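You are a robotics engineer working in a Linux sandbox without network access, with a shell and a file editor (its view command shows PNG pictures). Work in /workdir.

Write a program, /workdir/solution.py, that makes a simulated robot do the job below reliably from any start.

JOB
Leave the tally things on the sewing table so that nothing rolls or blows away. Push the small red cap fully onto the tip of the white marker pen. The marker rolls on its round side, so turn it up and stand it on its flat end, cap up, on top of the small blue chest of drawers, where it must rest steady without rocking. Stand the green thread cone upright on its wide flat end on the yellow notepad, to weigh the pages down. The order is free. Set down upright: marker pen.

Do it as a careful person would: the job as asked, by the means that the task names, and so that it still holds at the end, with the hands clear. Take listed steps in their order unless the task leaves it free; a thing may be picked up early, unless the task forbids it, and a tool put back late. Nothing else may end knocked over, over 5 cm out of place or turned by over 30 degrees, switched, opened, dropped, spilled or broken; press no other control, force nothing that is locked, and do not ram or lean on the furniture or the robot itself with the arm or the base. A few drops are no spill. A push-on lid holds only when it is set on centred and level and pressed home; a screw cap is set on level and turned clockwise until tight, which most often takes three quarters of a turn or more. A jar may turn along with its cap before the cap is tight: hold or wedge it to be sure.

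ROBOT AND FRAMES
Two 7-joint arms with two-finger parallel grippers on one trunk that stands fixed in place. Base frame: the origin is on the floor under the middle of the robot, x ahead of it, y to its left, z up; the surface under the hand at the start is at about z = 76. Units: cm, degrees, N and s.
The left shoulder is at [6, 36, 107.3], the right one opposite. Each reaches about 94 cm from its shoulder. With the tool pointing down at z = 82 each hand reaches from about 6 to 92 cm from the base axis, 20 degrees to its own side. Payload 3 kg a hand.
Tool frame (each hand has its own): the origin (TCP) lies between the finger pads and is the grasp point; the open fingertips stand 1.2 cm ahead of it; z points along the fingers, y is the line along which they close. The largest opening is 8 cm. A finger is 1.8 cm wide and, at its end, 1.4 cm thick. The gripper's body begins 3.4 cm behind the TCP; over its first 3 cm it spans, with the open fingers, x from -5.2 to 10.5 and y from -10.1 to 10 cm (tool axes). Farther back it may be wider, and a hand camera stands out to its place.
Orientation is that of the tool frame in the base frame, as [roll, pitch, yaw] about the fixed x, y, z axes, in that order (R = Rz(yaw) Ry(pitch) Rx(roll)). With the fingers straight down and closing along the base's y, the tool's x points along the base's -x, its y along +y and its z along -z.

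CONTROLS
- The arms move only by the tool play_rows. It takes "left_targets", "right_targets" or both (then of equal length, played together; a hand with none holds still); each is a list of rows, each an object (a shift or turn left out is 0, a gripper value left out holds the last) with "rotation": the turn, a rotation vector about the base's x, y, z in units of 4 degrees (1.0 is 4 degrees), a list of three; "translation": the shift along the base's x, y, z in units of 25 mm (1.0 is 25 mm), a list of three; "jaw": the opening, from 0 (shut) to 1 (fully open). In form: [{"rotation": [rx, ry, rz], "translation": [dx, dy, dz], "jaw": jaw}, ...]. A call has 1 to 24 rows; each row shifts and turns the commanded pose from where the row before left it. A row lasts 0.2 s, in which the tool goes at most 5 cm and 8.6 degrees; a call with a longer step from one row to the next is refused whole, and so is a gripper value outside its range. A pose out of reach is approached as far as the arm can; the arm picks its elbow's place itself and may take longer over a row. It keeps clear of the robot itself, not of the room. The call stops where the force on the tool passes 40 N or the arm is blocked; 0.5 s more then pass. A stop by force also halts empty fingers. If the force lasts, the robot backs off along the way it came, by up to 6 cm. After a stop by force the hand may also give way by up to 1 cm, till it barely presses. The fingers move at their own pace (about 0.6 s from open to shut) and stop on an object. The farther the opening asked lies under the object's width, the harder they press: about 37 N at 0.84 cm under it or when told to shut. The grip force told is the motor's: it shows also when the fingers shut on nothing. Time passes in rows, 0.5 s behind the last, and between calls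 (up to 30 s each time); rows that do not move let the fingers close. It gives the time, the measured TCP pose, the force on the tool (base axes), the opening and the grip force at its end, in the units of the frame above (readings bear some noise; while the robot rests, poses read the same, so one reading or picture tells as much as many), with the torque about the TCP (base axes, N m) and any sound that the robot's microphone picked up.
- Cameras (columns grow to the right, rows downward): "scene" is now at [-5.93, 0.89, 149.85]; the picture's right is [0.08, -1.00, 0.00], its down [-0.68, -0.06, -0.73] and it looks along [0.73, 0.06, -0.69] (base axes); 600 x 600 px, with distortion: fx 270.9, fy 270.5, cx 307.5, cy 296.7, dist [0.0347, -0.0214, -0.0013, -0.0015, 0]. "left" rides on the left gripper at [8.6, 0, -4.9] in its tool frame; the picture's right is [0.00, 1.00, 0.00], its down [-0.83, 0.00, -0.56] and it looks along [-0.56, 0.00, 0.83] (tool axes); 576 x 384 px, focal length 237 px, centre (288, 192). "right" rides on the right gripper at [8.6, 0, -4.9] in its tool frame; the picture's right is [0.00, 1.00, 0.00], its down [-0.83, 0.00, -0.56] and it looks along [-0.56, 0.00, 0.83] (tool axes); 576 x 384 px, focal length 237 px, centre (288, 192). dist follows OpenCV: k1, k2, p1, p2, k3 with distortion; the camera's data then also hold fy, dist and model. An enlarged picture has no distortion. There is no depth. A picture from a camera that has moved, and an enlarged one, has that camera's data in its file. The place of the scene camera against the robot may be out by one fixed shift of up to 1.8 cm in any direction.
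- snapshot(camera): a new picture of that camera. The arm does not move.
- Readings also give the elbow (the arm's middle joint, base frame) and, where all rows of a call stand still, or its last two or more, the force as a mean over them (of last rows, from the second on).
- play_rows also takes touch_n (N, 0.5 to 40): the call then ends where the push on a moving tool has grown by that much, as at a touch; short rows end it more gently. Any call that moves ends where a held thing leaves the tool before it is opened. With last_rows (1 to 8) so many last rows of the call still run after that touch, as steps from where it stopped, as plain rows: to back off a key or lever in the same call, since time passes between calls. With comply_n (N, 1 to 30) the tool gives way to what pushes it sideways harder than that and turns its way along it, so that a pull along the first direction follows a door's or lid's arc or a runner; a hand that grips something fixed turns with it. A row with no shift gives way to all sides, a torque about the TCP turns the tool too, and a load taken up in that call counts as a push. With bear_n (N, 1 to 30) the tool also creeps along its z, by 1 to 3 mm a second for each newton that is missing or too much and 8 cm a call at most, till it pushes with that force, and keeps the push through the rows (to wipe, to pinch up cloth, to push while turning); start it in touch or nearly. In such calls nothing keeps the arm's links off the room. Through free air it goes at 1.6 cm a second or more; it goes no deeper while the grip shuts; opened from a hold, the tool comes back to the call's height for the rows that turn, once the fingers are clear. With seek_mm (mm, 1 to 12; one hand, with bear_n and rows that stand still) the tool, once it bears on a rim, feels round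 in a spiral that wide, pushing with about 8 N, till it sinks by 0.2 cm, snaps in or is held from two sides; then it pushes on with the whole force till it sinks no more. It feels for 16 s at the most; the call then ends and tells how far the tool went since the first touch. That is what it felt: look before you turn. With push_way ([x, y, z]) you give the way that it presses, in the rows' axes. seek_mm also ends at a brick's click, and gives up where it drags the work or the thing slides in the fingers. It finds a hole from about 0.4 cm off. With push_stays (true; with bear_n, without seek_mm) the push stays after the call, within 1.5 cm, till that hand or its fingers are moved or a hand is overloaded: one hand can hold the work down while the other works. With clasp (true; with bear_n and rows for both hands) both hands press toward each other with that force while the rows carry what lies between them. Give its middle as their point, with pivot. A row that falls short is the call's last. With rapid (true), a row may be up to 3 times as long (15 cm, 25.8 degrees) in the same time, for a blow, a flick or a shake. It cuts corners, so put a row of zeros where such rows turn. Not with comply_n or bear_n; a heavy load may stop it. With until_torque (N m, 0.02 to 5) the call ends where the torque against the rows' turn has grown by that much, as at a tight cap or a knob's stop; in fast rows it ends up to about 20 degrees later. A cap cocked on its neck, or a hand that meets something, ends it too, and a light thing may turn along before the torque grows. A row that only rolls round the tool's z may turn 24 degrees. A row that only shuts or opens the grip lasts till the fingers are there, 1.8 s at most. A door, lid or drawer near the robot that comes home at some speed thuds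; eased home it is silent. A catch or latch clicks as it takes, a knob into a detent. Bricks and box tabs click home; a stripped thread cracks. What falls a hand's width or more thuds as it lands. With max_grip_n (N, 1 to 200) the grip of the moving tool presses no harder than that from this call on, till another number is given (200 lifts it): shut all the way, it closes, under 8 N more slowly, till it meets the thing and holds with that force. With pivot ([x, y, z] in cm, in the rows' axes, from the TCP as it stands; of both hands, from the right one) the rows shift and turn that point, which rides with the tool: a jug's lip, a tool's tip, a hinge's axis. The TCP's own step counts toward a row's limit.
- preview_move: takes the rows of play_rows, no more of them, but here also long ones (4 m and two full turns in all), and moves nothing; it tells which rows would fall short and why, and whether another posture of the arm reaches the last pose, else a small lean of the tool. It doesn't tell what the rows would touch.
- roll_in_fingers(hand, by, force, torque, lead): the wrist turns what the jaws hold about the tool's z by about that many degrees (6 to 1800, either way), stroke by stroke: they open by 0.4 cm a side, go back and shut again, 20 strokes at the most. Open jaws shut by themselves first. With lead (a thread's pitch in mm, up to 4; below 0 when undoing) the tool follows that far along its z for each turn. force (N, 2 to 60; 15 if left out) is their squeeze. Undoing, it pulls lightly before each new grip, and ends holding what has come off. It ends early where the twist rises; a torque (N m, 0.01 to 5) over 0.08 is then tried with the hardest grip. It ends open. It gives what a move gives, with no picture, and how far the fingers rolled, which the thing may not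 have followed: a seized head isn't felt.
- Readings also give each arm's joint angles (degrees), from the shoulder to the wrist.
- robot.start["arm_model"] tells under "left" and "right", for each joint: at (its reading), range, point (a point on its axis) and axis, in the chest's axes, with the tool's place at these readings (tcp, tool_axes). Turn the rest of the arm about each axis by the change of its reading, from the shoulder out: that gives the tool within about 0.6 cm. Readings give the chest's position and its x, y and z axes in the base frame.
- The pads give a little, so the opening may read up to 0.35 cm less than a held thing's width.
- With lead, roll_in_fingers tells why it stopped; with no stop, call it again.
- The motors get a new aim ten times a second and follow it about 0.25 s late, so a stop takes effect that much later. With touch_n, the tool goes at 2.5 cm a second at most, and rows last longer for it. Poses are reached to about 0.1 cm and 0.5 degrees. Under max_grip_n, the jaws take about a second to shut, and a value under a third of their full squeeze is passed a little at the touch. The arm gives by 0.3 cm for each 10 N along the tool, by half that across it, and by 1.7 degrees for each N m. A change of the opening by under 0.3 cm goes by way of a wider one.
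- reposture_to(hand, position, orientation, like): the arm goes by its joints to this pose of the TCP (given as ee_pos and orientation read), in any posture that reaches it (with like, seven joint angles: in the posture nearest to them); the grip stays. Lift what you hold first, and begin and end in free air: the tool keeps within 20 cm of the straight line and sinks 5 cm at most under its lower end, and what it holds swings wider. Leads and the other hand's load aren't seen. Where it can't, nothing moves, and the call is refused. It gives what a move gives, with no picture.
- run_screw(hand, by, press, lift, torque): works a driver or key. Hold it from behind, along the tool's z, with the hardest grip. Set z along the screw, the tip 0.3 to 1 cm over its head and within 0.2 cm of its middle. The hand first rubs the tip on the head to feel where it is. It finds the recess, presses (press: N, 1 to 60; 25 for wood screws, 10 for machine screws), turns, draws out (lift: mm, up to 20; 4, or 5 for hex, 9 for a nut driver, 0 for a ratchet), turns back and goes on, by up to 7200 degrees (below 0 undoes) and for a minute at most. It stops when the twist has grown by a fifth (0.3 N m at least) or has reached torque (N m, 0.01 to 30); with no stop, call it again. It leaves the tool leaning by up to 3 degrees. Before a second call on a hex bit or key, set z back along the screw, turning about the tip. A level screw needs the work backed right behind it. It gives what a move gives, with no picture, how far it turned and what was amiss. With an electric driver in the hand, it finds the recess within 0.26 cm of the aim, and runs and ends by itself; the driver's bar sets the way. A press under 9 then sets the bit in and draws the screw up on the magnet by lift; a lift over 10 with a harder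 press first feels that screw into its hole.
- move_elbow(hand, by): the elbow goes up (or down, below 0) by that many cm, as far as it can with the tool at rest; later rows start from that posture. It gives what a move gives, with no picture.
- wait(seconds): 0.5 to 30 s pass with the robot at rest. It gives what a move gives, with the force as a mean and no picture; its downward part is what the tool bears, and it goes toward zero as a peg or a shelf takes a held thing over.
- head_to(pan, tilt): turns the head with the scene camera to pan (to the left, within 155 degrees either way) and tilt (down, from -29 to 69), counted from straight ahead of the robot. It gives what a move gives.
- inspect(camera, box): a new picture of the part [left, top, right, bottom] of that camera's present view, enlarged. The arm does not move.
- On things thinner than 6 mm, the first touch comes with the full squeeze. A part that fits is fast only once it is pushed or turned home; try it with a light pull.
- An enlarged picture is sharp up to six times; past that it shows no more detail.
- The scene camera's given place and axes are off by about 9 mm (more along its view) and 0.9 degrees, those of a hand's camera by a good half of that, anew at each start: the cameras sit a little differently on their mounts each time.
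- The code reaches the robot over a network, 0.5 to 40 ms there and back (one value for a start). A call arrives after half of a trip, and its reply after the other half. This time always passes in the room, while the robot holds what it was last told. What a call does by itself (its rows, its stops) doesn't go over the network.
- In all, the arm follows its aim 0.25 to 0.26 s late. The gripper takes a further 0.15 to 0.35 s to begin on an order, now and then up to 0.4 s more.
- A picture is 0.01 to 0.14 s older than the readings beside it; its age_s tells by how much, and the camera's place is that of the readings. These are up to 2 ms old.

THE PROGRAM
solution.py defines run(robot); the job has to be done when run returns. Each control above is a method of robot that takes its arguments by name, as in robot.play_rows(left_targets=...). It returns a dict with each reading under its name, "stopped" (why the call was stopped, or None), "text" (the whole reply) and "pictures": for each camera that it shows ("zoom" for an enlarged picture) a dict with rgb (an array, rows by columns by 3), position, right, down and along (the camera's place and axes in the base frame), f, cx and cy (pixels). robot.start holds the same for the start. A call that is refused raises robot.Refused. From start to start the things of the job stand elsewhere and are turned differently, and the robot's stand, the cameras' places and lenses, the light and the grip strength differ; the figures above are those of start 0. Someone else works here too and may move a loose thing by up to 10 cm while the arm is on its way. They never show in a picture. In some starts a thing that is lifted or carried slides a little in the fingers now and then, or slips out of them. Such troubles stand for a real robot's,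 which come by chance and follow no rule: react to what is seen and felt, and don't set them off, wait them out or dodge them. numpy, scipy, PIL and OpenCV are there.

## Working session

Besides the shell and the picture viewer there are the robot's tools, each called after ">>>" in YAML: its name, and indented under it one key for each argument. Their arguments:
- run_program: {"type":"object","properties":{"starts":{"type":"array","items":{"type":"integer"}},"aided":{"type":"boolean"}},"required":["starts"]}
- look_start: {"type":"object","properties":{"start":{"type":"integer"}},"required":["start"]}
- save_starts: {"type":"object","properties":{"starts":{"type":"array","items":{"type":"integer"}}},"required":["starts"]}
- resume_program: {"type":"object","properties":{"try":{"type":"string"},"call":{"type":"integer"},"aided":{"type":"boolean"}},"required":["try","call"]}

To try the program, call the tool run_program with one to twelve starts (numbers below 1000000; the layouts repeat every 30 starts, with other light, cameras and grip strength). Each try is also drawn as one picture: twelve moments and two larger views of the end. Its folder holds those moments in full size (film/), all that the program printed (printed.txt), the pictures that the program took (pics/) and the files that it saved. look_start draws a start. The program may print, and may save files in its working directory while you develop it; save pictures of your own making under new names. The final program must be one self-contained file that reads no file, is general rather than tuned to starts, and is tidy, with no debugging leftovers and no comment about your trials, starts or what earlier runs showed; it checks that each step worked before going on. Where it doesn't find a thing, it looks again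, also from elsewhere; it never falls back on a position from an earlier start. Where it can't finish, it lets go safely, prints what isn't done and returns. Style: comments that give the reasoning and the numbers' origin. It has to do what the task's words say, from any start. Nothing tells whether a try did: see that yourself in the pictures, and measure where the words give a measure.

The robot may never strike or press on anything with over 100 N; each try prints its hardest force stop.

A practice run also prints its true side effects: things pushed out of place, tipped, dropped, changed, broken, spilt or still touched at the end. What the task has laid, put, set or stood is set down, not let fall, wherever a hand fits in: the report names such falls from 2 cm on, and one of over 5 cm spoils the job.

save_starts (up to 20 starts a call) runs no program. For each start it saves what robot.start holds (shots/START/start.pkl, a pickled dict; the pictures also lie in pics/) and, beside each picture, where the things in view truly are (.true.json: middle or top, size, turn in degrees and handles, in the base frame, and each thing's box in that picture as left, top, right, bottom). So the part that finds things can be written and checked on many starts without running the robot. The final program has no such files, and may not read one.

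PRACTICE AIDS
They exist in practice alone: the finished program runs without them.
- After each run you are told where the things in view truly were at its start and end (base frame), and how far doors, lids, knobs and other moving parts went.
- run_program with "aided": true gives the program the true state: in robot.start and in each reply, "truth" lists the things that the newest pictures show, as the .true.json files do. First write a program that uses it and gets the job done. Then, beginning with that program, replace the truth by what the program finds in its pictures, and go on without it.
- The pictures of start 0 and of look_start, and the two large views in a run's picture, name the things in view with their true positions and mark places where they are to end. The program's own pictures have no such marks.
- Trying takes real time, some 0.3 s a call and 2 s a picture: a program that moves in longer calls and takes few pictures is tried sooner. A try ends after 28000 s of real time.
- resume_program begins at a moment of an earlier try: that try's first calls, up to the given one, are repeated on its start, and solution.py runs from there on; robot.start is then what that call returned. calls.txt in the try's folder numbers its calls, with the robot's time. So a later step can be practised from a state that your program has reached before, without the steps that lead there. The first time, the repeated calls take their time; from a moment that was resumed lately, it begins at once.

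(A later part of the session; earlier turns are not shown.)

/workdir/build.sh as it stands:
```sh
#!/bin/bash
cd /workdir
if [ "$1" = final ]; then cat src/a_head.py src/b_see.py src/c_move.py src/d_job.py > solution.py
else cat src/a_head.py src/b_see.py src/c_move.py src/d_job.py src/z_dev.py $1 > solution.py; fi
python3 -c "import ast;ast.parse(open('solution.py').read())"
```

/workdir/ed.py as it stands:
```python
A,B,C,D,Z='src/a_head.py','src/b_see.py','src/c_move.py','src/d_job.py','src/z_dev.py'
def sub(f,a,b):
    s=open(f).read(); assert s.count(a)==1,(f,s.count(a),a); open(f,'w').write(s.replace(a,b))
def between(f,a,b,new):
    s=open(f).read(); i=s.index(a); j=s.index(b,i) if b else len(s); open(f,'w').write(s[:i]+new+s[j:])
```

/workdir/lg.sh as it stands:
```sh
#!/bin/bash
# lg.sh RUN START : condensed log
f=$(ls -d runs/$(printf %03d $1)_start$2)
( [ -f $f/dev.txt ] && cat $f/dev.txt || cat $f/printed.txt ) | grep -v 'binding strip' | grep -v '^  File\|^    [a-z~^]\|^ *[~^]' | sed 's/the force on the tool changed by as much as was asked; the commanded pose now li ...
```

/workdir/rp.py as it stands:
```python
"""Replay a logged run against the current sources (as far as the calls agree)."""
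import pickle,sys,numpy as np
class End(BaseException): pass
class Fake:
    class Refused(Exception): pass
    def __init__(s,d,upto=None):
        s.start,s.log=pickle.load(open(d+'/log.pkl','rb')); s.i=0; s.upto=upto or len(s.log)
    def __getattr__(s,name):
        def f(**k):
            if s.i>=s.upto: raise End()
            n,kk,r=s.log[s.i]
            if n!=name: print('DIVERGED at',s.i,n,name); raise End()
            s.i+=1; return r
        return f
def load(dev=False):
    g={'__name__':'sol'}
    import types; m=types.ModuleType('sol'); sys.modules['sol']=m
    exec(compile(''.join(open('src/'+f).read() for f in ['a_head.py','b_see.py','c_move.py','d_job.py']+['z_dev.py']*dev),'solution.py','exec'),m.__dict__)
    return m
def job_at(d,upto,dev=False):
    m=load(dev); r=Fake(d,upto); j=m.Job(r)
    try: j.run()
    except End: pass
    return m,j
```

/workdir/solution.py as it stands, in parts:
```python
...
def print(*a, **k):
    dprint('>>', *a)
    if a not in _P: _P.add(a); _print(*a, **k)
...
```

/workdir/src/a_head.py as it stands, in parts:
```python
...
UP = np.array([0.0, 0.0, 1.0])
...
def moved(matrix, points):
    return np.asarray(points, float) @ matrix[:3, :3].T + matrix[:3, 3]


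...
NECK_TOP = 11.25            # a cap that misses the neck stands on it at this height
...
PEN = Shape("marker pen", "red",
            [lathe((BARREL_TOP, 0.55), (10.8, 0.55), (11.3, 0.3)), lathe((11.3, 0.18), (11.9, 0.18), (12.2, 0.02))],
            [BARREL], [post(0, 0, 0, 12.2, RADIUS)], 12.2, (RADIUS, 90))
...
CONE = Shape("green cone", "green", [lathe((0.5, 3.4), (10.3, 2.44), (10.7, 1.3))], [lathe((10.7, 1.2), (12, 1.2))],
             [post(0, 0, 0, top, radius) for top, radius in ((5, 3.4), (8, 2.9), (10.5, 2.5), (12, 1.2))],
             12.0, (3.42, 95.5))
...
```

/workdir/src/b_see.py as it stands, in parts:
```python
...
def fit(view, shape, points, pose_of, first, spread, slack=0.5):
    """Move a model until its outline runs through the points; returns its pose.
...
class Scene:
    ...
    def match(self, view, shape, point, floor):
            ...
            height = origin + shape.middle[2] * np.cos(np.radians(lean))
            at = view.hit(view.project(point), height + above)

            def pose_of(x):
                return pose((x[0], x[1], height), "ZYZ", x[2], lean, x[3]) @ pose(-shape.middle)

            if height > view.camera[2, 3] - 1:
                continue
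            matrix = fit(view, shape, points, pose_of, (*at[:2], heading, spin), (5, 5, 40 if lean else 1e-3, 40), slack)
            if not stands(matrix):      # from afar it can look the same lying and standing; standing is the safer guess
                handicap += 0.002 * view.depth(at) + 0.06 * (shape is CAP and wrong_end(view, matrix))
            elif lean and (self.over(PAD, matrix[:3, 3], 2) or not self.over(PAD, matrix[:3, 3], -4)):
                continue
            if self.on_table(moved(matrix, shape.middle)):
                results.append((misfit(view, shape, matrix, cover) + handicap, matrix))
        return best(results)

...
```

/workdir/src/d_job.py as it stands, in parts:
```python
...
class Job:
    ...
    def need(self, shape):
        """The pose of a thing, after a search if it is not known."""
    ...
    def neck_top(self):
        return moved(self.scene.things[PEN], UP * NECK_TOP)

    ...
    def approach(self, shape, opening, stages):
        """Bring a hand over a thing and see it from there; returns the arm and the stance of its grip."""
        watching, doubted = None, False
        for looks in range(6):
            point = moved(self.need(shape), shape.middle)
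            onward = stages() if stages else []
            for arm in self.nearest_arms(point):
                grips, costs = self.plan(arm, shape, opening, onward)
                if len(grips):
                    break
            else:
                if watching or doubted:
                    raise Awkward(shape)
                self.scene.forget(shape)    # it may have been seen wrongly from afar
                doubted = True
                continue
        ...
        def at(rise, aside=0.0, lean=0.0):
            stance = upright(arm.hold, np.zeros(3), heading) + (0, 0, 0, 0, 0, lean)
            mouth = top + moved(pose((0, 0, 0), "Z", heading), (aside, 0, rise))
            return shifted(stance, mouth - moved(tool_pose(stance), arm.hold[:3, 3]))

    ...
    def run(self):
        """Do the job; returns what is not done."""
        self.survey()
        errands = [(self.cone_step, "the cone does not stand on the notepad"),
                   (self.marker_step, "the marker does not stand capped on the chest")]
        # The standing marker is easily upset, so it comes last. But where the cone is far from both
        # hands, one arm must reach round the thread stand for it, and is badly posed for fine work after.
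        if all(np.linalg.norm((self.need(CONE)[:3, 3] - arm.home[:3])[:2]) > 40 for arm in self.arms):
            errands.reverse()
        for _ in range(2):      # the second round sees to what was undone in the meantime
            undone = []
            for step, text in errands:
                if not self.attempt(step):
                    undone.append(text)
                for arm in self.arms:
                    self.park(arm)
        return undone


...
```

```bash
cd /workdir; ./build.sh; for s in 88 85 84 91; do echo == $s; ./lg.sh 34 $s 150 | grep 'focus\|check_hold\|Setback' | tail -n +5; done
```

```text
== 88
 #18 check_hold 1.0s green cone along 12.21 off [ 0.09 -0.03 0.09] ang 46.6 0.4 clipy 0.78 open 4.23 [-0.12 0.4 0.84] tilt 1.6/2 at [56.4, -31.9, 82.1
>> Setback: the green cone slid to the fingertips.
 #25 focus 0.5s green cone True [0.04 0.01] tilt 0.0/0 at [56.2, -32.0, 82.0]
 #27 focus 0.5s green cone True [0.03 0.03] tilt 0.0/0 at [56.2, -32.0, 82.0]
 #29 focus 0.6s green cone True [-0.03 0.07] tilt 0.0/0 at [56.2, -32.0, 82.0]
#33 check_hold 0.8s green cone along 10.31 off [0.27 0.03 0.26] ang 44.6 -0.1 clipy 0.89 open 4.68 [-0.03 0.07 -0.12] tilt 0.3/0 at [56.1, -31.6, 82.0
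#38 check_hold 0.8s green cone along 10.33 off [0.27 0.03 0.27] ang 44.6 -0.1 clipy 0.88 open 4.68 [-0. 0.11 -0.09] tilt 0.3/0 at [56.0, -31.7, 85.8]
 #55 check_hold 1.0s green cone along 10.41 off [ 0.26 -0.03 0.25] ang 44.7 -0.5 clipy 0.87 open 4.68 [ 0.01 -0. -0.21] tilt 0.1/0 at [73.1, -24.8, 87
 #65 focus 0.3s green cone True [0.04 0.03] tilt 0.0/0 at [73.2, -24.9, 82.8]
== 85
#19 check_hold 0.6s green cone along 9.19 off [-0.06 -0.07 -0.06] ang 45.4 -0.2 clipy 0.89 open 5.24 [-0.04 -0.04 0.05] tilt 0.4/0 at [63.6, -23.6, 85
 #40 check_hold 1.0s green cone along 9.20 off [-0.09 -0. -0.09] ang 45.3 0.0 clipy 0.87 open 5.24 [-0.06 -0.02 0.02] tilt 0.4/0 at [88.3, -14.7, 87.0
 #50 focus 0.5s green cone True [ 0.09 0.15 -0.06] tilt 8.0/12 at [88.3, -13.5, 82.5]
 #53 focus 0.6s green cone True [-0.02 0.12 -0.06] tilt 8.0/12 at [88.3, -13.5, 82.5]
 #55 focus 0.5s green cone True [ 0.01 0.17 -0.06] tilt 8.0/12 at [88.3, -13.5, 82.5]
 #57 focus 0.4s green cone True [-0.18 -0.09 0.2 ] tilt 15.0/12 at [88.3, -13.5, 82.5]
#64 check_hold 0.7s green cone along 9.49 off [ 0.17 -0.11 0.54] ang 72.0 -5.1 clipy -0.31 open 5.26 [-0.07 -0.1 -0.02] tilt 13.3/12 at [88.2, -13.3, 
 #77 check_hold 0.7s green cone along 9.54 off [ 0.17 -0.13 0.56] ang 72.0 -5.2 clipy -0.36 open 5.26 [-0.04 0. -0.14] tilt 0.2/2 at [82.2, -26.1, 87.
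 #87 focus 0.3s green cone True [0.02 0.19] tilt 0.0/0 at [82.3, -26.2, 82.8]
== 84
 #27 check_hold 0.8s green cone along 9.40 off [-0.03 0.05 -0.03] ang 44.7 0.1 clipy 0.84 open 5.26 [ 0.01 0.04 -0.07] tilt 0.3/0 at [63.4, -28.4, 87.
 #37 focus 0.4s green cone True [-0.08 0.04 0.04] tilt 8.0/11 at [62.7, -28.1, 82.4]
 #40 focus 0.6s green cone True [-0.22 0.12 0.04] tilt 8.0/11 at [62.7, -28.1, 82.4]
 #42 focus 0.4s green cone True [-0.23 0.12 0.04] tilt 8.0/11 at [62.7, -28.1, 82.4]
 #44 focus 0.6s green cone True [-0.15 0.19 0.04] tilt 8.0/11 at [62.7, -28.1, 82.4]
#51 check_hold 0.6s green cone along 9.47 off [-0.02 -0.1 -0. ] ang 50.4 -8.5 clipy -0.91 open 5.32 [ 0.04 0.05 -0.13] tilt 10.1/10 at [62.5, -28.1, 8
>> Setback: the green cone is no longer in the fingers.
 #62 focus 0.4s green cone True [0.1 0.04] tilt 0.0/0 at [65.9, -27.9, 82.8]
 #64 focus 0.4s green cone True [0.09 0.03] tilt 0.0/0 at [65.9, -27.9, 82.8]
 #66 focus 0.4s green cone True [0.12 0.06] tilt 0.0/0 at [65.9, -27.9, 82.8]
#73 check_hold 0.6s green cone along 9.36 off [-0.02 0.03 -0.02] ang 45.1 0.1 clipy 0.99 open 5.19 [ 0.06 0.05 -0.05] tilt 0.1/0 at [66.0, -27.8, 86.4
 #82 check_hold 0.6s green cone along 9.41 off [-0.03 0.03 -0.03] ang 45.1 0.1 clipy 0.99 open 5.19 [ 0.11 0.07 -0.11] tilt 0.2/0 at [76.6, -25.9, 87.
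 #92 focus 0.3s green cone True [ 0.05 -0.02] tilt 0.0/0 at [76.6, -25.9, 82.8]
== 91
#21 check_hold 0.8s green cone along 9.46 off [-0.02 0. -0.02] ang 44.3 0.1 clipy 0.93 open 4.96 [-0.06 0.07 -0.14] tilt 0.5/0 at [60.8, -27.8, 85.6]
 #30 check_hold 0.7s green cone along 9.52 off [-0.04 -0.02 -0.04] ang 43.9 -0.0 clipy 0.91 open 4.96 [-0.03 0.11 -0.21] tilt 0.6/0 at [68.9, -21.9, 8
 #40 focus 0.4s green cone True [-0.02 0.08 0.04] tilt 8.0/9 at [68.2, -22.1, 82.4]
 #43 focus 0.3s green cone True [-0.11 0.08 0.04] tilt 8.0/9 at [68.2, -22.1, 82.4]
 #45 focus 0.5s green cone True [0. 0.06 0.04] tilt 8.0/9 at [68.2, -22.1, 82.4]
 #47 focus 0.4s green cone True [-0.09 0.14 0.04] tilt 8.0/9 at [68.2, -22.1, 82.4]
#54 check_hold 0.9s green cone along 9.66 off [-0.08 -0.13 -0.07] ang 45.7 -5.9 clipy -0.99 open 4.95 [ 0.07 0.09 -0.24] tilt 5.7/6 at [67.9, -22.3, 8
#56 check_hold 0.6s green cone along 9.64 off [-0.07 -0.13 -0.06] ang 45.8 -5.9 clipy -0.98 open 4.95 [ 0.03 0.1 -0.14] tilt 5.8/6 at [67.9, -22.2, 86
 #68 check_hold 0.7s green cone along 9.67 off [-0.09 -0.13 -0.07] ang 45.7 -5.9 clipy -0.98 open 4.93 [ 0.02 0.02 -0.19] tilt 0.1/1 at [81.5, -20.9, 
 #78 focus 0.4s green cone True [0.06 0.02] tilt 0.0/0 at [81.5, -21.1, 82.8]
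```

>>> run_program:
  starts: [93,94,95,96,97,98,99,130,131,132,133,135]
  aided: true

```text
start 93: the program ran to its end; ended at 195 s after 128 calls; force stops 0; side effects: none; picture: runs/035_start93/film.png
truly, at the start (base frame, cm): marker pen middle [61.9, 35.9, 76.9], turned 124.0 degrees; small parts chest middle [79.4, 24.6, 82.1], turned 80.0 degrees; green thread cone middle [59.2, -25.9, 82.0], turned 170.0 degrees; tally pad middle [78.5, -18.4, 76.4], turned 13.0 degrees; marker cap middle [58.0, 24.8, 78.3], turned 180.0 degrees; red thread cone middle [73.5, 1.0, 89.0], turned 180.0 degrees; handwheel middle [88.3, 24.5, 96.2], turned to 0.0 degrees (shut 0.0, open 360.0); bobbin winder latch middle [93.3, 21.9, 102.0], turned to -35.0 degrees (shut -35.0, open 10.0)
truly, at the end (base frame, cm): marker pen middle [79.3, 24.7, 94.3], turned 112.0 degrees; small parts chest middle [79.4, 24.6, 82.1], turned 80.0 degrees; green thread cone middle [78.8, -19.8, 82.8], turned 124.0 degrees; tally pad middle [78.5, -18.4, 76.4], turned 13.0 degrees; marker cap middle [79.1, 24.6, 99.3], turned 124.0 degrees; red thread cone middle [73.5, 1.0, 89.0], turned 180.0 degrees; upper parts drawer middle [79.5, 25.3, 83.7], slid to 0.0 (shut 0.0, open 11.0); handwheel middle [88.3, 24.5, 96.2], turned to 0.0 degrees (shut 0.0, open 360.0); bobbin winder latch middle [93.3, 21.9, 102.0], turned to -35.0 degrees (shut -35.0, open 10.0)
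truly, parts that move: handwheel turns from 0 (shut) to 360 (open) degrees: 0 at the start, 0 to 0 on the way, 0 at the end; bobbin winder latch turns from -35 (shut) to 10 (open) degrees: -35 at the start, -35 to -35 on the way, -35 at the end; reverse lever turns from 0 (shut) to 25 (open) degrees: -0 at the start, -0 to -0 on the way, -0 at the end; lower parts drawer slides from 0 (shut) to 110 (open) mm: 0 at the start, 0 to 0 on the way, 0 at the end; upper parts drawer slides from 0 (shut) to 110 (open) mm: 0 at the start, 0 to 0 on the way, 0 at the end; power switch turns from -40 (shut) to 40 (open) degrees: 40 at the start, 40 to 40 on the way, 40 at the end; stitch length dial turns from -105 (shut) to 105 (open) degrees: -15 at the start, -15 to -15 on the way, -15 at the end
Done.

start 94: the program ran to its end; ended at 196 s after 129 calls; force stops 0; side effects: none; picture: runs/035_start94/film.png
truly, at the start (base frame, cm): marker pen middle [61.9, 30.9, 76.9], turned 124.0 degrees; small parts chest middle [81.9, 20.8, 82.1], turned -96.0 degrees; green thread cone middle [56.0, -16.7, 82.0], turned 17.0 degrees; tally pad middle [75.3, -28.9, 76.4], turned 5.0 degrees; red thread cone middle [73.5, -4.0, 89.0], turned 180.0 degrees; marker cap middle [58.0, 19.8, 78.3], turned 180.0 degrees; handwheel middle [88.3, 19.5, 96.2], turned to 0.0 degrees (shut 0.0, open 360.0); upper parts drawer middle [81.8, 20.0, 83.7], slid to 0.0 (shut 0.0, open 11.0); lower parts drawer middle [81.8, 20.0, 77.9], slid to 0.0 (shut 0.0, open 11.0)
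truly, at the end (base frame, cm): marker pen middle [81.5, 20.5, 94.3], turned 122.0 degrees; small parts chest middle [81.9, 20.8, 82.1], turned -96.0 degrees; green thread cone middle [75.0, -30.3, 82.8], turned -27.0 degrees; tally pad middle [75.3, -28.9, 76.4], turned 5.0 degrees; red thread cone middle [73.5, -4.0, 89.0], turned 180.0 degrees; marker cap middle [81.3, 20.4, 99.3], turned 111.0 degrees; handwheel middle [88.3, 19.5, 96.2], turned to 0.0 degrees (shut 0.0, open 360.0); upper parts drawer middle [81.8, 20.0, 83.7], slid to 0.0 (shut 0.0, open 11.0); speed dial middle [93.9, 23.5, 103.7], turned to 0.0 degrees (shut -90.0, open 90.0); bobbin winder latch middle [93.3, 16.9, 102.0], turned to -35.0 degrees (shut -35.0, open 10.0)
truly, parts that move: handwheel turns from 0 (shut) to 360 (open) degrees: 0 at the start, 0 to 0 on the way, 0 at the end; upper parts drawer slides from 0 (shut) to 110 (open) mm: 0 at the start, 0 to 0 on the way, 0 at the end; lower parts drawer slides from 0 (shut) to 110 (open) mm: 0 at the start, 0 to 0 on the way, 0 at the end; reverse lever turns from 0 (shut) to 25 (open) degrees: -0 at the start, -0 to -0 on the way, -0 at the end; stitch length dial turns from -105 (shut) to 105 (open) degrees: -15 at the start, -15 to -15 on the way, -15 at the end; power switch turns from -40 (shut) to 40 (open) degrees: 40 at the start, 40 to 40 on the way, 40 at the end; bobbin winder latch turns from -35 (shut) to 10 (open) degrees: -35 at the start, -35 to -35 on the way, -35 at the end; speed dial turns from -90 (shut) to 90 (open) degrees: 0 at the start, 0 to 0 on the way, 0 at the end
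Done.
#3 MOVED green thread cone [56.0, -16.7, 82.0] 17.0 -> [58.0, -18.9, 82.0] 18.0 tilt 0 t=11.3

start 95: the program ran to its end; ended at 195 s after 140 calls; force stops 0; side effects: none; picture: runs/035_start95/film.png
truly, at the start (base frame, cm): marker pen middle [61.9, 25.9, 76.9], turned 124.0 degrees; small parts chest middle [70.5, 8.1, 82.1], turned -1.0 degrees; green thread cone middle [60.0, -22.6, 82.0], turned -90.0 degrees; tally pad middle [85.7, -32.7, 76.4], turned 71.0 degrees; red thread cone middle [73.5, -9.0, 89.0], turned 180.0 degrees; marker cap middle [58.0, 14.8, 78.3], turned 180.0 degrees; handwheel middle [88.3, 14.5, 96.2], turned to 0.0 degrees (shut 0.0, open 360.0); bobbin winder latch middle [93.3, 11.9, 102.0], turned to -35.0 degrees (shut -35.0, open 10.0)
truly, at the end (base frame, cm): marker pen middle [70.2, 8.3, 94.3], turned -152.0 degrees; small parts chest middle [70.5, 8.1, 82.1], turned -1.0 degrees; green thread cone middle [86.3, -33.3, 82.8], turned -149.0 degrees; tally pad middle [85.7, -32.7, 76.4], turned 71.0 degrees; marker cap middle [70.1, 8.1, 99.3], turned 152.0 degrees; red thread cone middle [73.5, -9.0, 89.0], turned 180.0 degrees; handwheel middle [88.3, 14.5, 96.2], turned to 0.0 degrees (shut 0.0, open 360.0)
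truly, parts that move: handwheel turns from 0 (shut) to 360 (open) degrees: 0 at the start, 0 to 0 on the way, 0 at the end; bobbin winder latch turns from -35 (shut) to 10 (open) degrees: -35 at the start, -35 to -35 on the way, -35 at the end; lower parts drawer slides from 0 (shut) to 110 (open) mm: 0 at the start, 0 to 0 on the way, 0 at the end; reverse lever turns from 0 (shut) to 25 (open) degrees: -0 at the start, -0 to -0 on the way, -0 at the end; stitch length dial turns from -105 (shut) to 105 (open) degrees: -15 at the start, -15 to -15 on the way, -15 at the end; upper parts drawer slides from 0 (shut) to 110 (open) mm: 0 at the start, 0 to 0 on the way, 0 at the end
Done.

start 96: the program ran to its end; ended at 192 s after 129 calls; force stops 0; side effects: none; picture: runs/035_start96/film.png
truly, at the start (base frame, cm): marker pen middle [66.9, 25.9, 76.9], turned 124.0 degrees; small parts chest middle [82.9, 10.3, 82.1], turned 5.0 degrees; green thread cone middle [62.8, -33.6, 82.0], turned -168.0 degrees; tally pad middle [86.7, -31.6, 76.4], turned 180.0 degrees; marker cap middle [63.0, 14.8, 78.3], turned 180.0 degrees; red thread cone middle [78.5, -9.0, 89.0], turned 180.0 degrees
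truly, at the end (base frame, cm): marker pen middle [83.3, 10.0, 94.3], turned -109.0 degrees; small parts chest middle [82.9, 10.3, 82.1], turned 5.0 degrees; green thread cone middle [87.5, -31.2, 82.8], turned 147.0 degrees; tally pad middle [86.7, -31.6, 76.4], turned 180.0 degrees; marker cap middle [83.4, 9.9, 99.3], turned -128.0 degrees; red thread cone middle [78.5, -9.0, 89.0], turned 180.0 degrees
truly, parts that move: handwheel turns from 0 (shut) to 360 (open) degrees: 0 at the start, 0 to 0 on the way, 0 at the end; speed dial turns from -90 (shut) to 90 (open) degrees: 0 at the start, 0 to 0 on the way, 0 at the end; reverse lever turns from 0 (shut) to 25 (open) degrees: -0 at the start, -0 to -0 on the way, -0 at the end; stitch length dial turns from -105 (shut) to 105 (open) degrees: -15 at the start, -15 to -15 on the way, -15 at the end; bobbin winder latch turns from -35 (shut) to 10 (open) degrees: -35 at the start, -35 to -35 on the way, -35 at the end; power switch turns from -40 (shut) to 40 (open) degrees: 40 at the start, 40 to 40 on the way, 40 at the end
Done.

start 97: the program ran to its end; ended at 195 s after 134 calls; force stops 0; side effects: none; picture: runs/035_start97/film.png
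truly, at the start (base frame, cm): marker pen middle [61.9, 25.9, 76.9], turned 124.0 degrees; small parts chest middle [80.4, 26.8, 82.1], turned -19.0 degrees; green thread cone middle [55.3, -21.8, 82.0], turned -85.0 degrees; tally pad middle [77.4, -36.1, 76.4], turned 98.0 degrees; red thread cone middle [73.5, -9.0, 89.0], turned 180.0 degrees; handwheel middle [88.3, 14.5, 96.2], turned to 0.0 degrees (shut 0.0, open 360.0); speed dial middle [93.9, 18.5, 103.7], turned to 0.0 degrees (shut -90.0, open 90.0); marker cap middle [58.0, 14.8, 78.3], turned 180.0 degrees; bobbin winder latch middle [93.3, 11.9, 102.0], turned to -35.0 degrees (shut -35.0, open 10.0); bobbin winder spindle middle [96.5, 12.4, 101.4], turned to 0.0 degrees (shut 0.0, open 360.0); stitch length dial middle [96.5, 20.6, 92.8], turned to -15.0 degrees (shut -105.0, open 105.0); stitch button middle [100.2, 18.0, 102.5], slid to -0.0 (shut 0.0, open 0.3)
truly, at the end (base frame, cm): marker pen middle [79.7, 26.7, 94.3], turned 59.0 degrees; small parts chest middle [80.4, 26.8, 82.1], turned -19.0 degrees; green thread cone middle [77.9, -35.9, 82.8], turned -134.0 degrees; tally pad middle [77.4, -36.1, 76.4], turned 98.0 degrees; marker cap middle [79.9, 26.8, 99.3], turned -66.0 degrees; red thread cone middle [73.5, -9.0, 89.0], turned 180.0 degrees; speed dial middle [93.9, 18.5, 103.7], turned to 0.0 degrees (shut -90.0, open 90.0); handwheel middle [88.3, 14.5, 96.2], turned to 0.0 degrees (shut 0.0, open 360.0); bobbin winder latch middle [93.3, 11.9, 102.0], turned to -35.0 degrees (shut -35.0, open 10.0); bobbin winder spindle middle [96.5, 12.4, 101.4], turned to 0.0 degrees (shut 0.0, open 360.0); stitch button middle [100.2, 18.0, 102.5], slid to -0.0 (shut 0.0, open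 0.3); stitch length dial middle [96.5, 20.6, 92.8], turned to -15.0 degrees (shut -105.0, open 105.0)
truly, parts that move: handwheel turns from 0 (shut) to 360 (open) degrees: 0 at the start, 0 to 0 on the way, 0 at the end; speed dial turns from -90 (shut) to 90 (open) degrees: 0 at the start, 0 to 0 on the way, 0 at the end; bobbin winder latch turns from -35 (shut) to 10 (open) degrees: -35 at the start, -35 to -35 on the way, -35 at the end; bobbin winder spindle turns from 0 (shut) to 360 (open) degrees: 0 at the start, 0 to 0 on the way, 0 at the end; stitch length dial turns from -105 (shut) to 105 (open) degrees: -15 at the start, -15 to -15 on the way, -15 at the end; stitch button slides from 0 (shut) to 3 (open) mm: -0 at the start, -0 to -0 on the way, -0 at the end; lower parts drawer slides from 0 (shut) to 110 (open) mm: 0 at the start, 0 to 0 on the way, 0 at the end; reverse lever turns from 0 (shut) to 25 (open) degrees: -0 at the start, -0 to -0 on the way, -0 at the end
Done.
#4 MOVED green thread cone [55.3, -21.8, 82.0] -85.0 -> [61.6, -18.5, 82.0] -88.0 tilt 0 t=12.2

start 98: the program ran to its end; ended at 194 s after 131 calls; force stops 0; side effects: none; picture: runs/035_start98/film.png
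truly, at the start (base frame, cm): marker pen middle [61.9, 30.9, 76.9], turned 124.0 degrees; small parts chest middle [75.6, 13.1, 82.1], turned -67.0 degrees; green thread cone middle [58.7, -22.5, 82.0], turned 165.0 degrees; tally pad middle [78.3, -21.9, 76.4], turned 174.0 degrees; red thread cone middle [73.5, -4.0, 89.0], turned 180.0 degrees; marker cap middle [58.0, 19.8, 78.3], turned 180.0 degrees; upper parts drawer middle [75.9, 12.4, 83.7], slid to 0.0 (shut 0.0, open 11.0); lower parts drawer middle [75.9, 12.4, 77.9], slid to 0.0 (shut 0.0, open 11.0); bobbin winder latch middle [93.3, 16.9, 102.0], turned to -35.0 degrees (shut -35.0, open 10.0); handwheel middle [88.3, 19.5, 96.2], turned to 0.0 degrees (shut 0.0, open 360.0)
truly, at the end (base frame, cm): marker pen middle [75.8, 12.8, 94.3], turned -108.0 degrees; small parts chest middle [75.6, 13.1, 82.1], turned -67.0 degrees; green thread cone middle [78.5, -20.6, 82.8], turned 118.0 degrees; tally pad middle [78.3, -21.9, 76.4], turned 174.0 degrees; red thread cone middle [73.5, -4.0, 89.0], turned 180.0 degrees; marker cap middle [75.9, 12.7, 99.3], turned -142.0 degrees; upper parts drawer middle [75.9, 12.4, 83.7], slid to 0.0 (shut 0.0, open 11.0)
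truly, parts that move: upper parts drawer slides from 0 (shut) to 110 (open) mm: 0 at the start, 0 to 0 on the way, 0 at the end; lower parts drawer slides from 0 (shut) to 110 (open) mm: 0 at the start, 0 to 0 on the way, 0 at the end; bobbin winder latch turns from -35 (shut) to 10 (open) degrees: -35 at the start, -35 to -35 on the way, -35 at the end; handwheel turns from 0 (shut) to 360 (open) degrees: 0 at the start, 0 to 0 on the way, 0 at the end; reverse lever turns from 0 (shut) to 25 (open) degrees: -0 at the start, -0 to -0 on the way, -0 at the end; stitch length dial turns from -105 (shut) to 105 (open) degrees: -15 at the start, -15 to -15 on the way, -15 at the end; speed dial turns from -90 (shut) to 90 (open) degrees: 0 at the start, 0 to 0 on the way, 0 at the end; bobbin winder spindle turns from 0 (shut) to 360 (open) degrees: 0 at the start, 0 to 0 on the way, 0 at the end
Done.
#3 MOVED green thread cone [58.7, -22.5, 82.0] 165.0 -> [57.1, -30.2, 82.0] 164.0 tilt 0 t=12.0
#93 SLIP cap by [-0.09  0.01  1.62] z [57.9, 19.7, 87.9] tilt 3 open 1.64 F 26.3 t=135.5

start 99: the program ran to its end; ended at 226 s after 155 calls; force stops 0; side effects: none; picture: runs/035_start99/film.png
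truly, at the start (base frame, cm): marker pen middle [66.9, 30.9, 76.9], turned 124.0 degrees; small parts chest middle [85.0, 15.0, 82.1], turned -16.0 degrees; green thread cone middle [63.2, -25.9, 82.0], turned 117.0 degrees; tally pad middle [84.0, -24.2, 76.4], turned 16.0 degrees; marker cap middle [63.0, 19.8, 78.3], turned 180.0 degrees; red thread cone middle [78.5, -4.0, 89.0], turned 180.0 degrees; handwheel middle [93.3, 19.5, 96.2], turned to 0.0 degrees (shut 0.0, open 360.0); bobbin winder latch middle [98.3, 16.8, 102.0], turned to -35.0 degrees (shut -35.0, open 10.0); stitch length dial middle [101.5, 25.6, 92.8], turned to -15.0 degrees (shut -105.0, open 105.0)
truly, at the end (base frame, cm): marker pen middle [85.2, 14.8, 94.3], turned -76.0 degrees; small parts chest middle [85.0, 15.0, 82.1], turned -16.0 degrees; green thread cone middle [84.0, -25.7, 82.8], turned 80.0 degrees; tally pad middle [84.0, -24.2, 76.4], turned 16.0 degrees; marker cap middle [85.3, 14.7, 99.3], turned -128.0 degrees; red thread cone middle [78.5, -4.0, 89.0], turned 180.0 degrees; handwheel middle [93.3, 19.5, 96.2], turned to 0.0 degrees (shut 0.0, open 360.0); bobbin winder latch middle [98.3, 16.8, 102.0], turned to -35.0 degrees (shut -35.0, open 10.0); bobbin winder spindle middle [101.5, 17.4, 101.4], turned to 0.0 degrees (shut 0.0, open 360.0)
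truly, parts that move: handwheel turns from 0 (shut) to 360 (open) degrees: 0 at the start, 0 to 0 on the way, 0 at the end; bobbin winder latch turns from -35 (shut) to 10 (open) degrees: -35 at the start, -35 to -35 on the way, -35 at the end; stitch length dial turns from -105 (shut) to 105 (open) degrees: -15 at the start, -15 to -15 on the way, -15 at the end; reverse lever turns from 0 (shut) to 25 (open) degrees: -0 at the start, -0 to -0 on the way, -0 at the end; power switch turns from -40 (shut) to 40 (open) degrees: 40 at the start, 40 to 40 on the way, 40 at the end; speed dial turns from -90 (shut) to 90 (open) degrees: 0 at the start, 0 to 0 on the way, 0 at the end; bobbin winder spindle turns from 0 (shut) to 360 (open) degrees: 0 at the start, 0 to 0 on the way, 0 at the end
Setback: the green cone does not show in the fingers as it should.
Done.
#31 SLIP green cone by [-2.86 -0.53  2.76] z [77.0, -25.6, 82.9] tilt 2 open 4.24 F 0.7 t=39.3
#36 SLIP green cone by [-0.82 -0.46 -0.6 ] z [76.5, -26.6, 82.8] tilt 1 open 0.0 F 28.1 t=42.5

start 130: the program ran to its end; ended at 200 s after 131 calls; force stops 0; side effects: none; picture: runs/035_start130/film.png
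truly, at the start (base frame, cm): marker pen middle [66.9, 30.9, 76.9], turned 124.0 degrees; small parts chest middle [83.9, 12.3, 82.1], turned 8.0 degrees; green thread cone middle [60.7, -22.1, 82.0], turned 121.0 degrees; tally pad middle [91.4, -25.0, 76.4], turned -81.0 degrees; marker cap middle [63.0, 19.8, 78.3], turned 180.0 degrees; red thread cone middle [78.5, -4.0, 89.0], turned 180.0 degrees; handwheel middle [93.3, 19.5, 96.2], turned to 0.0 degrees (shut 0.0, open 360.0)
truly, at the end (base frame, cm): marker pen middle [84.3, 11.9, 94.3], turned -69.0 degrees; small parts chest middle [83.9, 12.3, 82.1], turned 8.0 degrees; green thread cone middle [90.4, -25.1, 82.8], turned 46.0 degrees; tally pad middle [91.4, -25.0, 76.4], turned -81.0 degrees; red thread cone middle [78.5, -4.0, 89.0], turned 180.0 degrees; marker cap middle [84.4, 11.8, 99.3], turned -126.0 degrees; handwheel middle [93.3, 19.5, 96.2], turned to 0.0 degrees (shut 0.0, open 360.0)
truly, parts that move: handwheel turns from 0 (shut) to 360 (open) degrees: 0 at the start, 0 to 0 on the way, 0 at the end; upper parts drawer slides from 0 (shut) to 110 (open) mm: 0 at the start, 0 to 0 on the way, 0 at the end; lower parts drawer slides from 0 (shut) to 110 (open) mm: 0 at the start, 0 to 0 on the way, 0 at the end; reverse lever turns from 0 (shut) to 25 (open) degrees: -0 at the start, -0 to -0 on the way, -0 at the end; stitch length dial turns from -105 (shut) to 105 (open) degrees: -15 at the start, -15 to -15 on the way, -15 at the end; bobbin winder latch turns from -35 (shut) to 10 (open) degrees: -35 at the start, -35 to -35 on the way, -35 at the end; needle lamp switch turns from -40 (shut) to 40 (open) degrees: -40 at the start, -40 to -40 on the way, -40 at the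 end; speed dial turns from -90 (shut) to 90 (open) degrees: 0 at the start, 0 to 0 on the way, 0 at the end
Done.

start 131: the program ran to its end; ended at 194 s after 135 calls; force stops 0; side effects: none; picture: runs/035_start131/film.png
truly, at the start (base frame, cm): marker pen middle [61.9, 35.9, 76.9], turned 124.0 degrees; small parts chest middle [74.0, 19.0, 82.1], turned 180.0 degrees; green thread cone middle [55.8, -31.6, 82.0], turned -108.0 degrees; tally pad middle [86.9, -19.5, 76.4], turned -79.0 degrees; marker cap middle [58.0, 24.8, 78.3], turned 180.0 degrees; red thread cone middle [73.5, 1.0, 89.0], turned 180.0 degrees; upper parts drawer middle [73.3, 19.0, 83.7], slid to 0.0 (shut 0.0, open 11.0); handwheel middle [88.3, 24.5, 96.2], turned to 0.0 degrees (shut 0.0, open 360.0); lower parts drawer middle [73.3, 19.0, 77.9], slid to 0.0 (shut 0.0, open 11.0); bobbin winder latch middle [93.3, 21.9, 102.0], turned to -35.0 degrees (shut -35.0, open 10.0)
truly, at the end (base frame, cm): marker pen middle [73.9, 19.1, 94.3], turned -108.0 degrees; small parts chest middle [74.0, 19.0, 82.1], turned 180.0 degrees; green thread cone middle [85.7, -19.7, 82.8], turned -168.0 degrees; tally pad middle [86.9, -19.5, 76.4], turned -79.0 degrees; marker cap middle [73.9, 19.0, 99.3], turned -177.0 degrees; red thread cone middle [73.5, 1.0, 89.0], turned 180.0 degrees; upper parts drawer middle [73.3, 19.0, 83.7], slid to 0.0 (shut 0.0, open 11.0); handwheel middle [88.3, 24.5, 96.2], turned to 0.0 degrees (shut 0.0, open 360.0); speed dial middle [93.9, 28.5, 103.7], turned to 0.0 degrees (shut -90.0, open 90.0); bobbin winder latch middle [93.3, 21.9, 102.0], turned to -35.0 degrees (shut -35.0, open 10.0); lower parts drawer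 middle [73.3, 19.0, 77.9], slid to 0.0 (shut 0.0, open 11.0); bobbin winder spindle middle [96.5, 22.4, 101.4], turned to 0.0 degrees (shut 0.0, open 360.0)
truly, parts that move: upper parts drawer slides from 0 (shut) to 110 (open) mm: 0 at the start, 0 to 0 on the way, 0 at the end; handwheel turns from 0 (shut) to 360 (open) degrees: 0 at the start, 0 to 0 on the way, 0 at the end; lower parts drawer slides from 0 (shut) to 110 (open) mm: 0 at the start, 0 to 0 on the way, 0 at the end; bobbin winder latch turns from -35 (shut) to 10 (open) degrees: -35 at the start, -35 to -35 on the way, -35 at the end; reverse lever turns from 0 (shut) to 25 (open) degrees: -0 at the start, -0 to -0 on the way, -0 at the end; stitch length dial turns from -105 (shut) to 105 (open) degrees: -15 at the start, -15 to -15 on the way, -15 at the end; power switch turns from -40 (shut) to 40 (open) degrees: 40 at the start, 40 to 40 on the way, 40 at the end; speed dial turns from -90 (shut) to 90 (open) degrees: 0 at the start, 0 to 0 on the way, 0 at the end
Done.

start 132: the program ran to its end; ended at 203 s after 134 calls; force stops 0; side effects: none; picture: runs/035_start132/film.png
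truly, at the start (base frame, cm): marker pen middle [61.9, 35.9, 76.9], turned 124.0 degrees; small parts chest middle [80.6, 34.7, 82.1], turned 1.0 degrees; green thread cone middle [57.7, -20.4, 82.0], turned 144.0 degrees; tally pad middle [76.0, -22.6, 76.4], turned -4.0 degrees; red thread cone middle [73.5, 1.0, 89.0], turned 180.0 degrees; marker cap middle [58.0, 24.8, 78.3], turned 180.0 degrees; handwheel middle [88.3, 24.5, 96.2], turned to 0.0 degrees (shut 0.0, open 360.0); speed dial middle [93.9, 28.5, 103.7], turned to 0.0 degrees (shut -90.0, open 90.0); bobbin winder latch middle [93.3, 21.9, 102.0], turned to -35.0 degrees (shut -35.0, open 10.0)
truly, at the end (base frame, cm): marker pen middle [80.4, 34.7, 94.3], turned 103.0 degrees; small parts chest middle [80.6, 34.7, 82.1], turned 1.0 degrees; green thread cone middle [75.9, -23.7, 82.8], turned 101.0 degrees; tally pad middle [76.0, -22.6, 76.4], turned -4.0 degrees; marker cap middle [80.2, 34.6, 99.3], turned 121.0 degrees; red thread cone middle [73.5, 1.0, 89.0], turned 180.0 degrees; handwheel middle [88.3, 24.5, 96.2], turned to 0.0 degrees (shut 0.0, open 360.0); bobbin winder latch middle [93.3, 21.9, 102.0], turned to -35.0 degrees (shut -35.0, open 10.0); stitch length dial middle [96.5, 30.6, 92.8], turned to -15.0 degrees (shut -105.0, open 105.0)
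truly, parts that move: handwheel turns from 0 (shut) to 360 (open) degrees: 0 at the start, 0 to 0 on the way, 0 at the end; speed dial turns from -90 (shut) to 90 (open) degrees: 0 at the start, 0 to 0 on the way, 0 at the end; bobbin winder latch turns from -35 (shut) to 10 (open) degrees: -35 at the start, -35 to -35 on the way, -35 at the end; bobbin winder spindle turns from 0 (shut) to 360 (open) degrees: 0 at the start, 0 to 0 on the way, 0 at the end; reverse lever turns from 0 (shut) to 25 (open) degrees: -0 at the start, -0 to -0 on the way, -0 at the end; power switch turns from -40 (shut) to 40 (open) degrees: 40 at the start, 40 to 40 on the way, 40 at the end; needle lamp switch turns from -40 (shut) to 40 (open) degrees: -40 at the start, -40 to -40 on the way, -40 at the end; upper parts drawer slides from 0 (shut) to 110 (open) mm: 0 at the start, 0 to 0 on the way, 0 at the end
Done.
#6 MOVED green thread cone [57.7, -20.4, 82.0] 144.0 -> [58.7, -13.8, 82.0] 146.0 tilt 0 t=13.3

start 133: the program ran to its end; ended at 191 s after 128 calls; force stops 0; side effects: none; picture: runs/035_start133/film.png
truly, at the start (base frame, cm): marker pen middle [61.9, 30.9, 76.9], turned 124.0 degrees; small parts chest middle [76.8, 14.5, 82.1], turned 175.0 degrees; green thread cone middle [56.8, -30.4, 82.0], turned 118.0 degrees; tally pad middle [81.9, -23.2, 76.4], turned 7.0 degrees; red thread cone middle [73.5, -4.0, 89.0], turned 180.0 degrees; marker cap middle [58.0, 19.8, 78.3], turned 180.0 degrees; upper parts drawer middle [76.1, 14.5, 83.7], slid to 0.0 (shut 0.0, open 11.0)
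truly, at the end (base frame, cm): marker pen middle [76.4, 14.9, 94.3], turned -96.0 degrees; small parts chest middle [76.8, 14.5, 82.1], turned 175.0 degrees; green thread cone middle [81.8, -24.2, 82.8], turned 73.0 degrees; tally pad middle [81.9, -23.2, 76.4], turned 7.0 degrees; marker cap middle [76.5, 14.8, 99.3], turned -128.0 degrees; red thread cone middle [73.5, -4.0, 89.0], turned 180.0 degrees
truly, parts that move: upper parts drawer slides from 0 (shut) to 110 (open) mm: 0 at the start, 0 to 0 on the way, 0 at the end; lower parts drawer slides from 0 (shut) to 110 (open) mm: 0 at the start, 0 to 0 on the way, 0 at the end; bobbin winder latch turns from -35 (shut) to 10 (open) degrees: -35 at the start, -35 to -35 on the way, -35 at the end; handwheel turns from 0 (shut) to 360 (open) degrees: 0 at the start, 0 to 0 on the way, 0 at the end; reverse lever turns from 0 (shut) to 25 (open) degrees: -0 at the start, -0 to -0 on the way, -0 at the end; speed dial turns from -90 (shut) to 90 (open) degrees: 0 at the start, 0 to 0 on the way, 0 at the end; stitch length dial turns from -105 (shut) to 105 (open) degrees: -15 at the start, -15 to -15 on the way, -15 at the end; power switch turns from -40 (shut) to 40 (open) degrees: 40 at the start, 40 to 40 on the way, 40 at the end
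Done.

start 135: the program ran to its end; ended at 187 s after 127 calls; force stops 0; side effects: none; picture: runs/035_start135/film.png
truly, at the start (base frame, cm): marker pen middle [66.8, 35.9, 76.9], turned 124.0 degrees; small parts chest middle [86.1, 26.6, 82.1], turned -106.0 degrees; green thread cone middle [62.0, -15.0, 82.0], turned -180.0 degrees; tally pad middle [81.4, -15.7, 76.4], turned 162.0 degrees; red thread cone middle [78.5, 1.0, 89.0], turned -180.0 degrees; marker cap middle [63.0, 24.8, 78.3], turned -180.0 degrees; upper parts drawer middle [85.9, 25.9, 83.7], slid to 0.0 (shut 0.0, open 11.0); spare presser foot middle [82.5, 25.6, 78.1], turned -106.0 degrees; handwheel middle [93.3, 24.5, 96.2], turned to 0.0 degrees (shut 0.0, open 360.0); lower parts drawer middle [85.9, 25.9, 77.9], slid to 0.0 (shut 0.0, open 11.0)
truly, at the end (base frame, cm): marker pen middle [86.3, 26.6, 94.3], turned -56.0 degrees; small parts chest middle [86.1, 26.6, 82.1], turned -106.0 degrees; green thread cone middle [81.8, -15.1, 82.8], turned 134.0 degrees; tally pad middle [81.4, -15.7, 76.4], turned 162.0 degrees; red thread cone middle [78.5, 1.0, 89.0], turned -180.0 degrees; marker cap middle [86.5, 26.6, 99.3], turned -90.0 degrees; upper parts drawer middle [85.9, 25.9, 83.7], slid to 0.0 (shut 0.0, open 11.0); handwheel middle [93.3, 24.5, 96.2], turned to 0.0 degrees (shut 0.0, open 360.0); lower parts drawer middle [85.9, 25.9, 77.9], slid to 0.0 (shut 0.0, open 11.0)
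truly, parts that move: upper parts drawer slides from 0 (shut) to 110 (open) mm: 0 at the start, 0 to 0 on the way, 0 at the end; handwheel turns from 0 (shut) to 360 (open) degrees: 0 at the start, 0 to 0 on the way, 0 at the end; lower parts drawer slides from 0 (shut) to 110 (open) mm: 0 at the start, 0 to 0 on the way, 0 at the end; reverse lever turns from 0 (shut) to 25 (open) degrees: -0 at the start, -0 to -0 on the way, -0 at the end; stitch length dial turns from -105 (shut) to 105 (open) degrees: -15 at the start, -15 to -15 on the way, -15 at the end; bobbin winder latch turns from -35 (shut) to 10 (open) degrees: -35 at the start, -35 to -35 on the way, -35 at the end; power switch turns from -40 (shut) to 40 (open) degrees: 40 at the start, 40 to 40 on the way, 40 at the end; speed dial turns from -90 (shut) to 90 (open) degrees: 0 at the start, 0 to 0 on the way, 0 at the end
Done.
#4 MOVED green thread cone [62.0, -15.0, 82.0] -180.0 -> [63.3, -22.0, 82.0] 179.0 tilt 0 t=11.8
```

```bash
cd /workdir; ./build.sh final; wc -l solution.py; awk 'length>120{print FILENAME":"FNR": "length}' src/[a-d]_*.py; python3 -m pyflakes solution.py 2>&1 | head; python3 - <<'EOF'
import ast,re,collections
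s=open('solution.py').read(); t=ast.parse(s)
names=collections.Counter(re.findall(r'[A-Za-z_]\w*',re.sub(r'#.*','',s)))
for n in ast.walk(t):
    if isinstance(n,(ast.FunctionDef,ast.ClassDef)) and names[n.name]<2: print('unused',n.name)
    if isinstance(n,ast.Name) and isinstance(n.ctx,ast.Store) and names[n.id]<2: print('unused',n.id,n.lineno)
    if isinstance(n,ast.alias) and names[n.asname or n.name]<2: print('import',n.name)
    if isinstance(n,ast.FunctionDef):
        st={x.id for x in ast.walk(n) if isinstance(x,ast.Name) and isinstance(x.ctx,ast.Store)}|{a.arg for a in n.args.args}
        ld={x.id for x in ast.walk(n) if isinstance(x,ast.Name) and isinstance(x.ctx,ast.Load)}
        u=st-ld-{'_','self'}
        if u: print(n.name,u)
EOF
grep -n -i 'truth\|open(\|pickle\|start [0-9]\|trial\|earlier run' solution.py; (OMP_NUM_THREADS=1 nohup python3 t_plan.py > /tmp/plan 2>&1 &)
```

```text
1651 solution.py
src/b_see.py:384: 121
python3.13: No module named pyflakes
```

```bash
cd /workdir; cat > e27.py <<'EOF'
from ed import *
sub(B,'''            matrix = fit(view, shape, points, pose_of, (*at[:2], heading, spin), (5, 5, 40 if lean else 1e-3, 40), slack)
''','''            spread = (5, 5, 40 if lean else 1e-3, 40)
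            matrix = fit(view, shape, points, pose_of, (*at[:2], heading, spin), spread, slack)
''')
sub(D,'''        return moved(self.scene.things[PEN], UP * NECK_TOP)''','''        return moved(self.need(PEN), UP * NECK_TOP)''')
sub(D,'''            point = moved(self.need(shape), shape.middle)
            onward = stages() if stages else []
''','''            onward = stages() if stages else []
            point = moved(self.need(shape), shape.middle)
''')
sub(D,'''        if all(np.linalg.norm((self.need(CONE)[:3, 3] - arm.home[:3])[:2]) > 40 for arm in self.arms):
            errands.reverse()
''','''        with suppress(Missing):
            if all(np.linalg.norm((self.need(CONE)[:3, 3] - arm.home[:3])[:2]) > 40 for arm in self.arms):
                errands.reverse()
''')
EOF
python3 e27.py; python3 - <<'EOF'
import pickle
st,log=pickle.load(open('runs/035_start93/log.pkl','rb'))
print([(i,n,[l for l in r['text'].split('\n') if 'snap' in l]) for i,(n,k,r) in enumerate(log) if n=='play_rows' and 'snap' in r['text']])
EOF
sed -n '/def approach/,/def confirm/p;/def line_up/,/def slip_on/p' src/d_job.py; sleep 420; cut -c1-30 /tmp/plan | tr '\n' ' ' >/dev/null; awk '{print $1, $(NF-1), $NF}' /tmp/plan | tr '\n' ';'; grep -c . /tmp/plan; grep 'Setback\|TROUBLE\|Error\|MISS' /tmp/plan | cut -c1-200
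```

```text
[(99, 'play_rows', ['heard: snap'])]
    def approach(self, shape, opening, stages):
        """Bring a hand over a thing and see it from there; returns the arm and the stance of its grip."""
        watching, doubted = None, False
        for looks in range(6):
            onward = stages() if stages else []
            point = moved(self.need(shape), shape.middle)
            for arm in self.nearest_arms(point):
                grips, costs = self.plan(arm, shape, opening, onward)
                if len(grips):
                    break
            else:
                if watching or doubted:
                    raise Awkward(shape)
                self.scene.forget(shape)    # it may have been seen wrongly from afar
                doubted = True
                continue
            # The hand stays high until it has looked, for things may have been moved meanwhile.
            stations = drawn_back(grips, HOVER)
            stations[:, 2] = np.maximum(stations[:, 2], CLEAR_Z)
            off = stations - arm.aim
            near = (np.linalg.norm(off[:, :3], axis=1) < 3) & (np.abs(off[:, 3:]).max(1) < 8)
            near &= costs <= costs[0] + 8 * looks       # at first only a grip about as good as the best will do
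            if arm is watching and near.any():
                return arm, grips[near.argmax()]
            try:
                arm.travel(stations, opening)
            except Blocked:
                raise Awkward(shape) from None
            self.look(arm)
            watching = arm if self.focus(arm, shape) else None
        raise Trouble(f"the {shape.name} was never where the last look had shown it")

    def confirm(self, arm, shape):
    def line_up(self, arm):
        """Hold the cap over the pen, and measure both in one picture, so that camera errors cancel."""
        for _ in range(4):
            if not stands(self.need(PEN)):
                raise Trouble("the pen is no longer standing")
            # It comes in so high that it would pass over the nib even if it had slid unnoticed.
            top = self.bring(arm, [(self.neck_top(), 0)], 4.3)
            self.check_hold(arm)
            # A tilted hand looks down along the cap, which then hides the neck: it is held just so far
            # beyond the pen that the lines of sight past its clip clear the neck, 2.5 to 5.5 cm under it.
            x, _, z = (tool_pose(upright(arm.hold, np.zeros(3), 0)) @ arm.mount)[:3, 3]
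            hidden_from = min(x - (1.3 + x) * (z + below) / max(z - rim, 0.1)
                              for rim in (0, CAP_HEIGHT) for below in (2.5, 5.5))
            mouth = moved(pose(top, "Z", arm.aim[3]), (max(0.6 - hidden_from, 0), 0, 3.0))
            with suppress(Slid):
                arm.travel([upright(arm.hold, mouth, arm.aim[3])])
            self.look(arm)
            if PEN in self.scene.things:
                picture = arm.close_up(np.vstack([framing(PEN, self.scene.things[PEN], 0.5),
                                                  framing(CAP, arm.pose @ arm.hold, 0.5)]))
                self.check_hold(arm, picture)
                if self.focus(arm, PEN, picture) and np.linalg.norm(self.neck_top() - top) < 1.0:
                    return
        raise Trouble("the cap could not be lined up with the pen")

    def slip_on(self, arm):
0 [] 21s;1 [] 21s;2 [] 23s;3 [] 22s;4 [] 39s;5 [] 17s;6 [] 23s;7 [] 22s;8 [] 22s;9 [] 25s;10 [] 25s;11 [] 22s;12 [] 21s;13 [] 22s;14 [] 22s;15 [] 20s;16 [] 23s;17 [] 24s;18
```

```bash
cd /workdir; sleep 240; awk '{print $1, $(NF-1), $NF}' /tmp/plan | tail -12 | tr '\n' ';'; grep 'Setback\|TROUBLE\|Error\|MISS' /tmp/plan | cut -c1-200; ./build.sh final; awk 'length>120' solution.py; grep -c 'truth' solution.py
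```

```text
17 [] 24s;18 [] 24s;19 [] 30s;20 [] 31s;21 [] 23s;22 [] 26s;23 [] 23s;24 [] 22s;25 [] 21s;26 [] 23s;27 [] 20s;28 [] 23s;0
```

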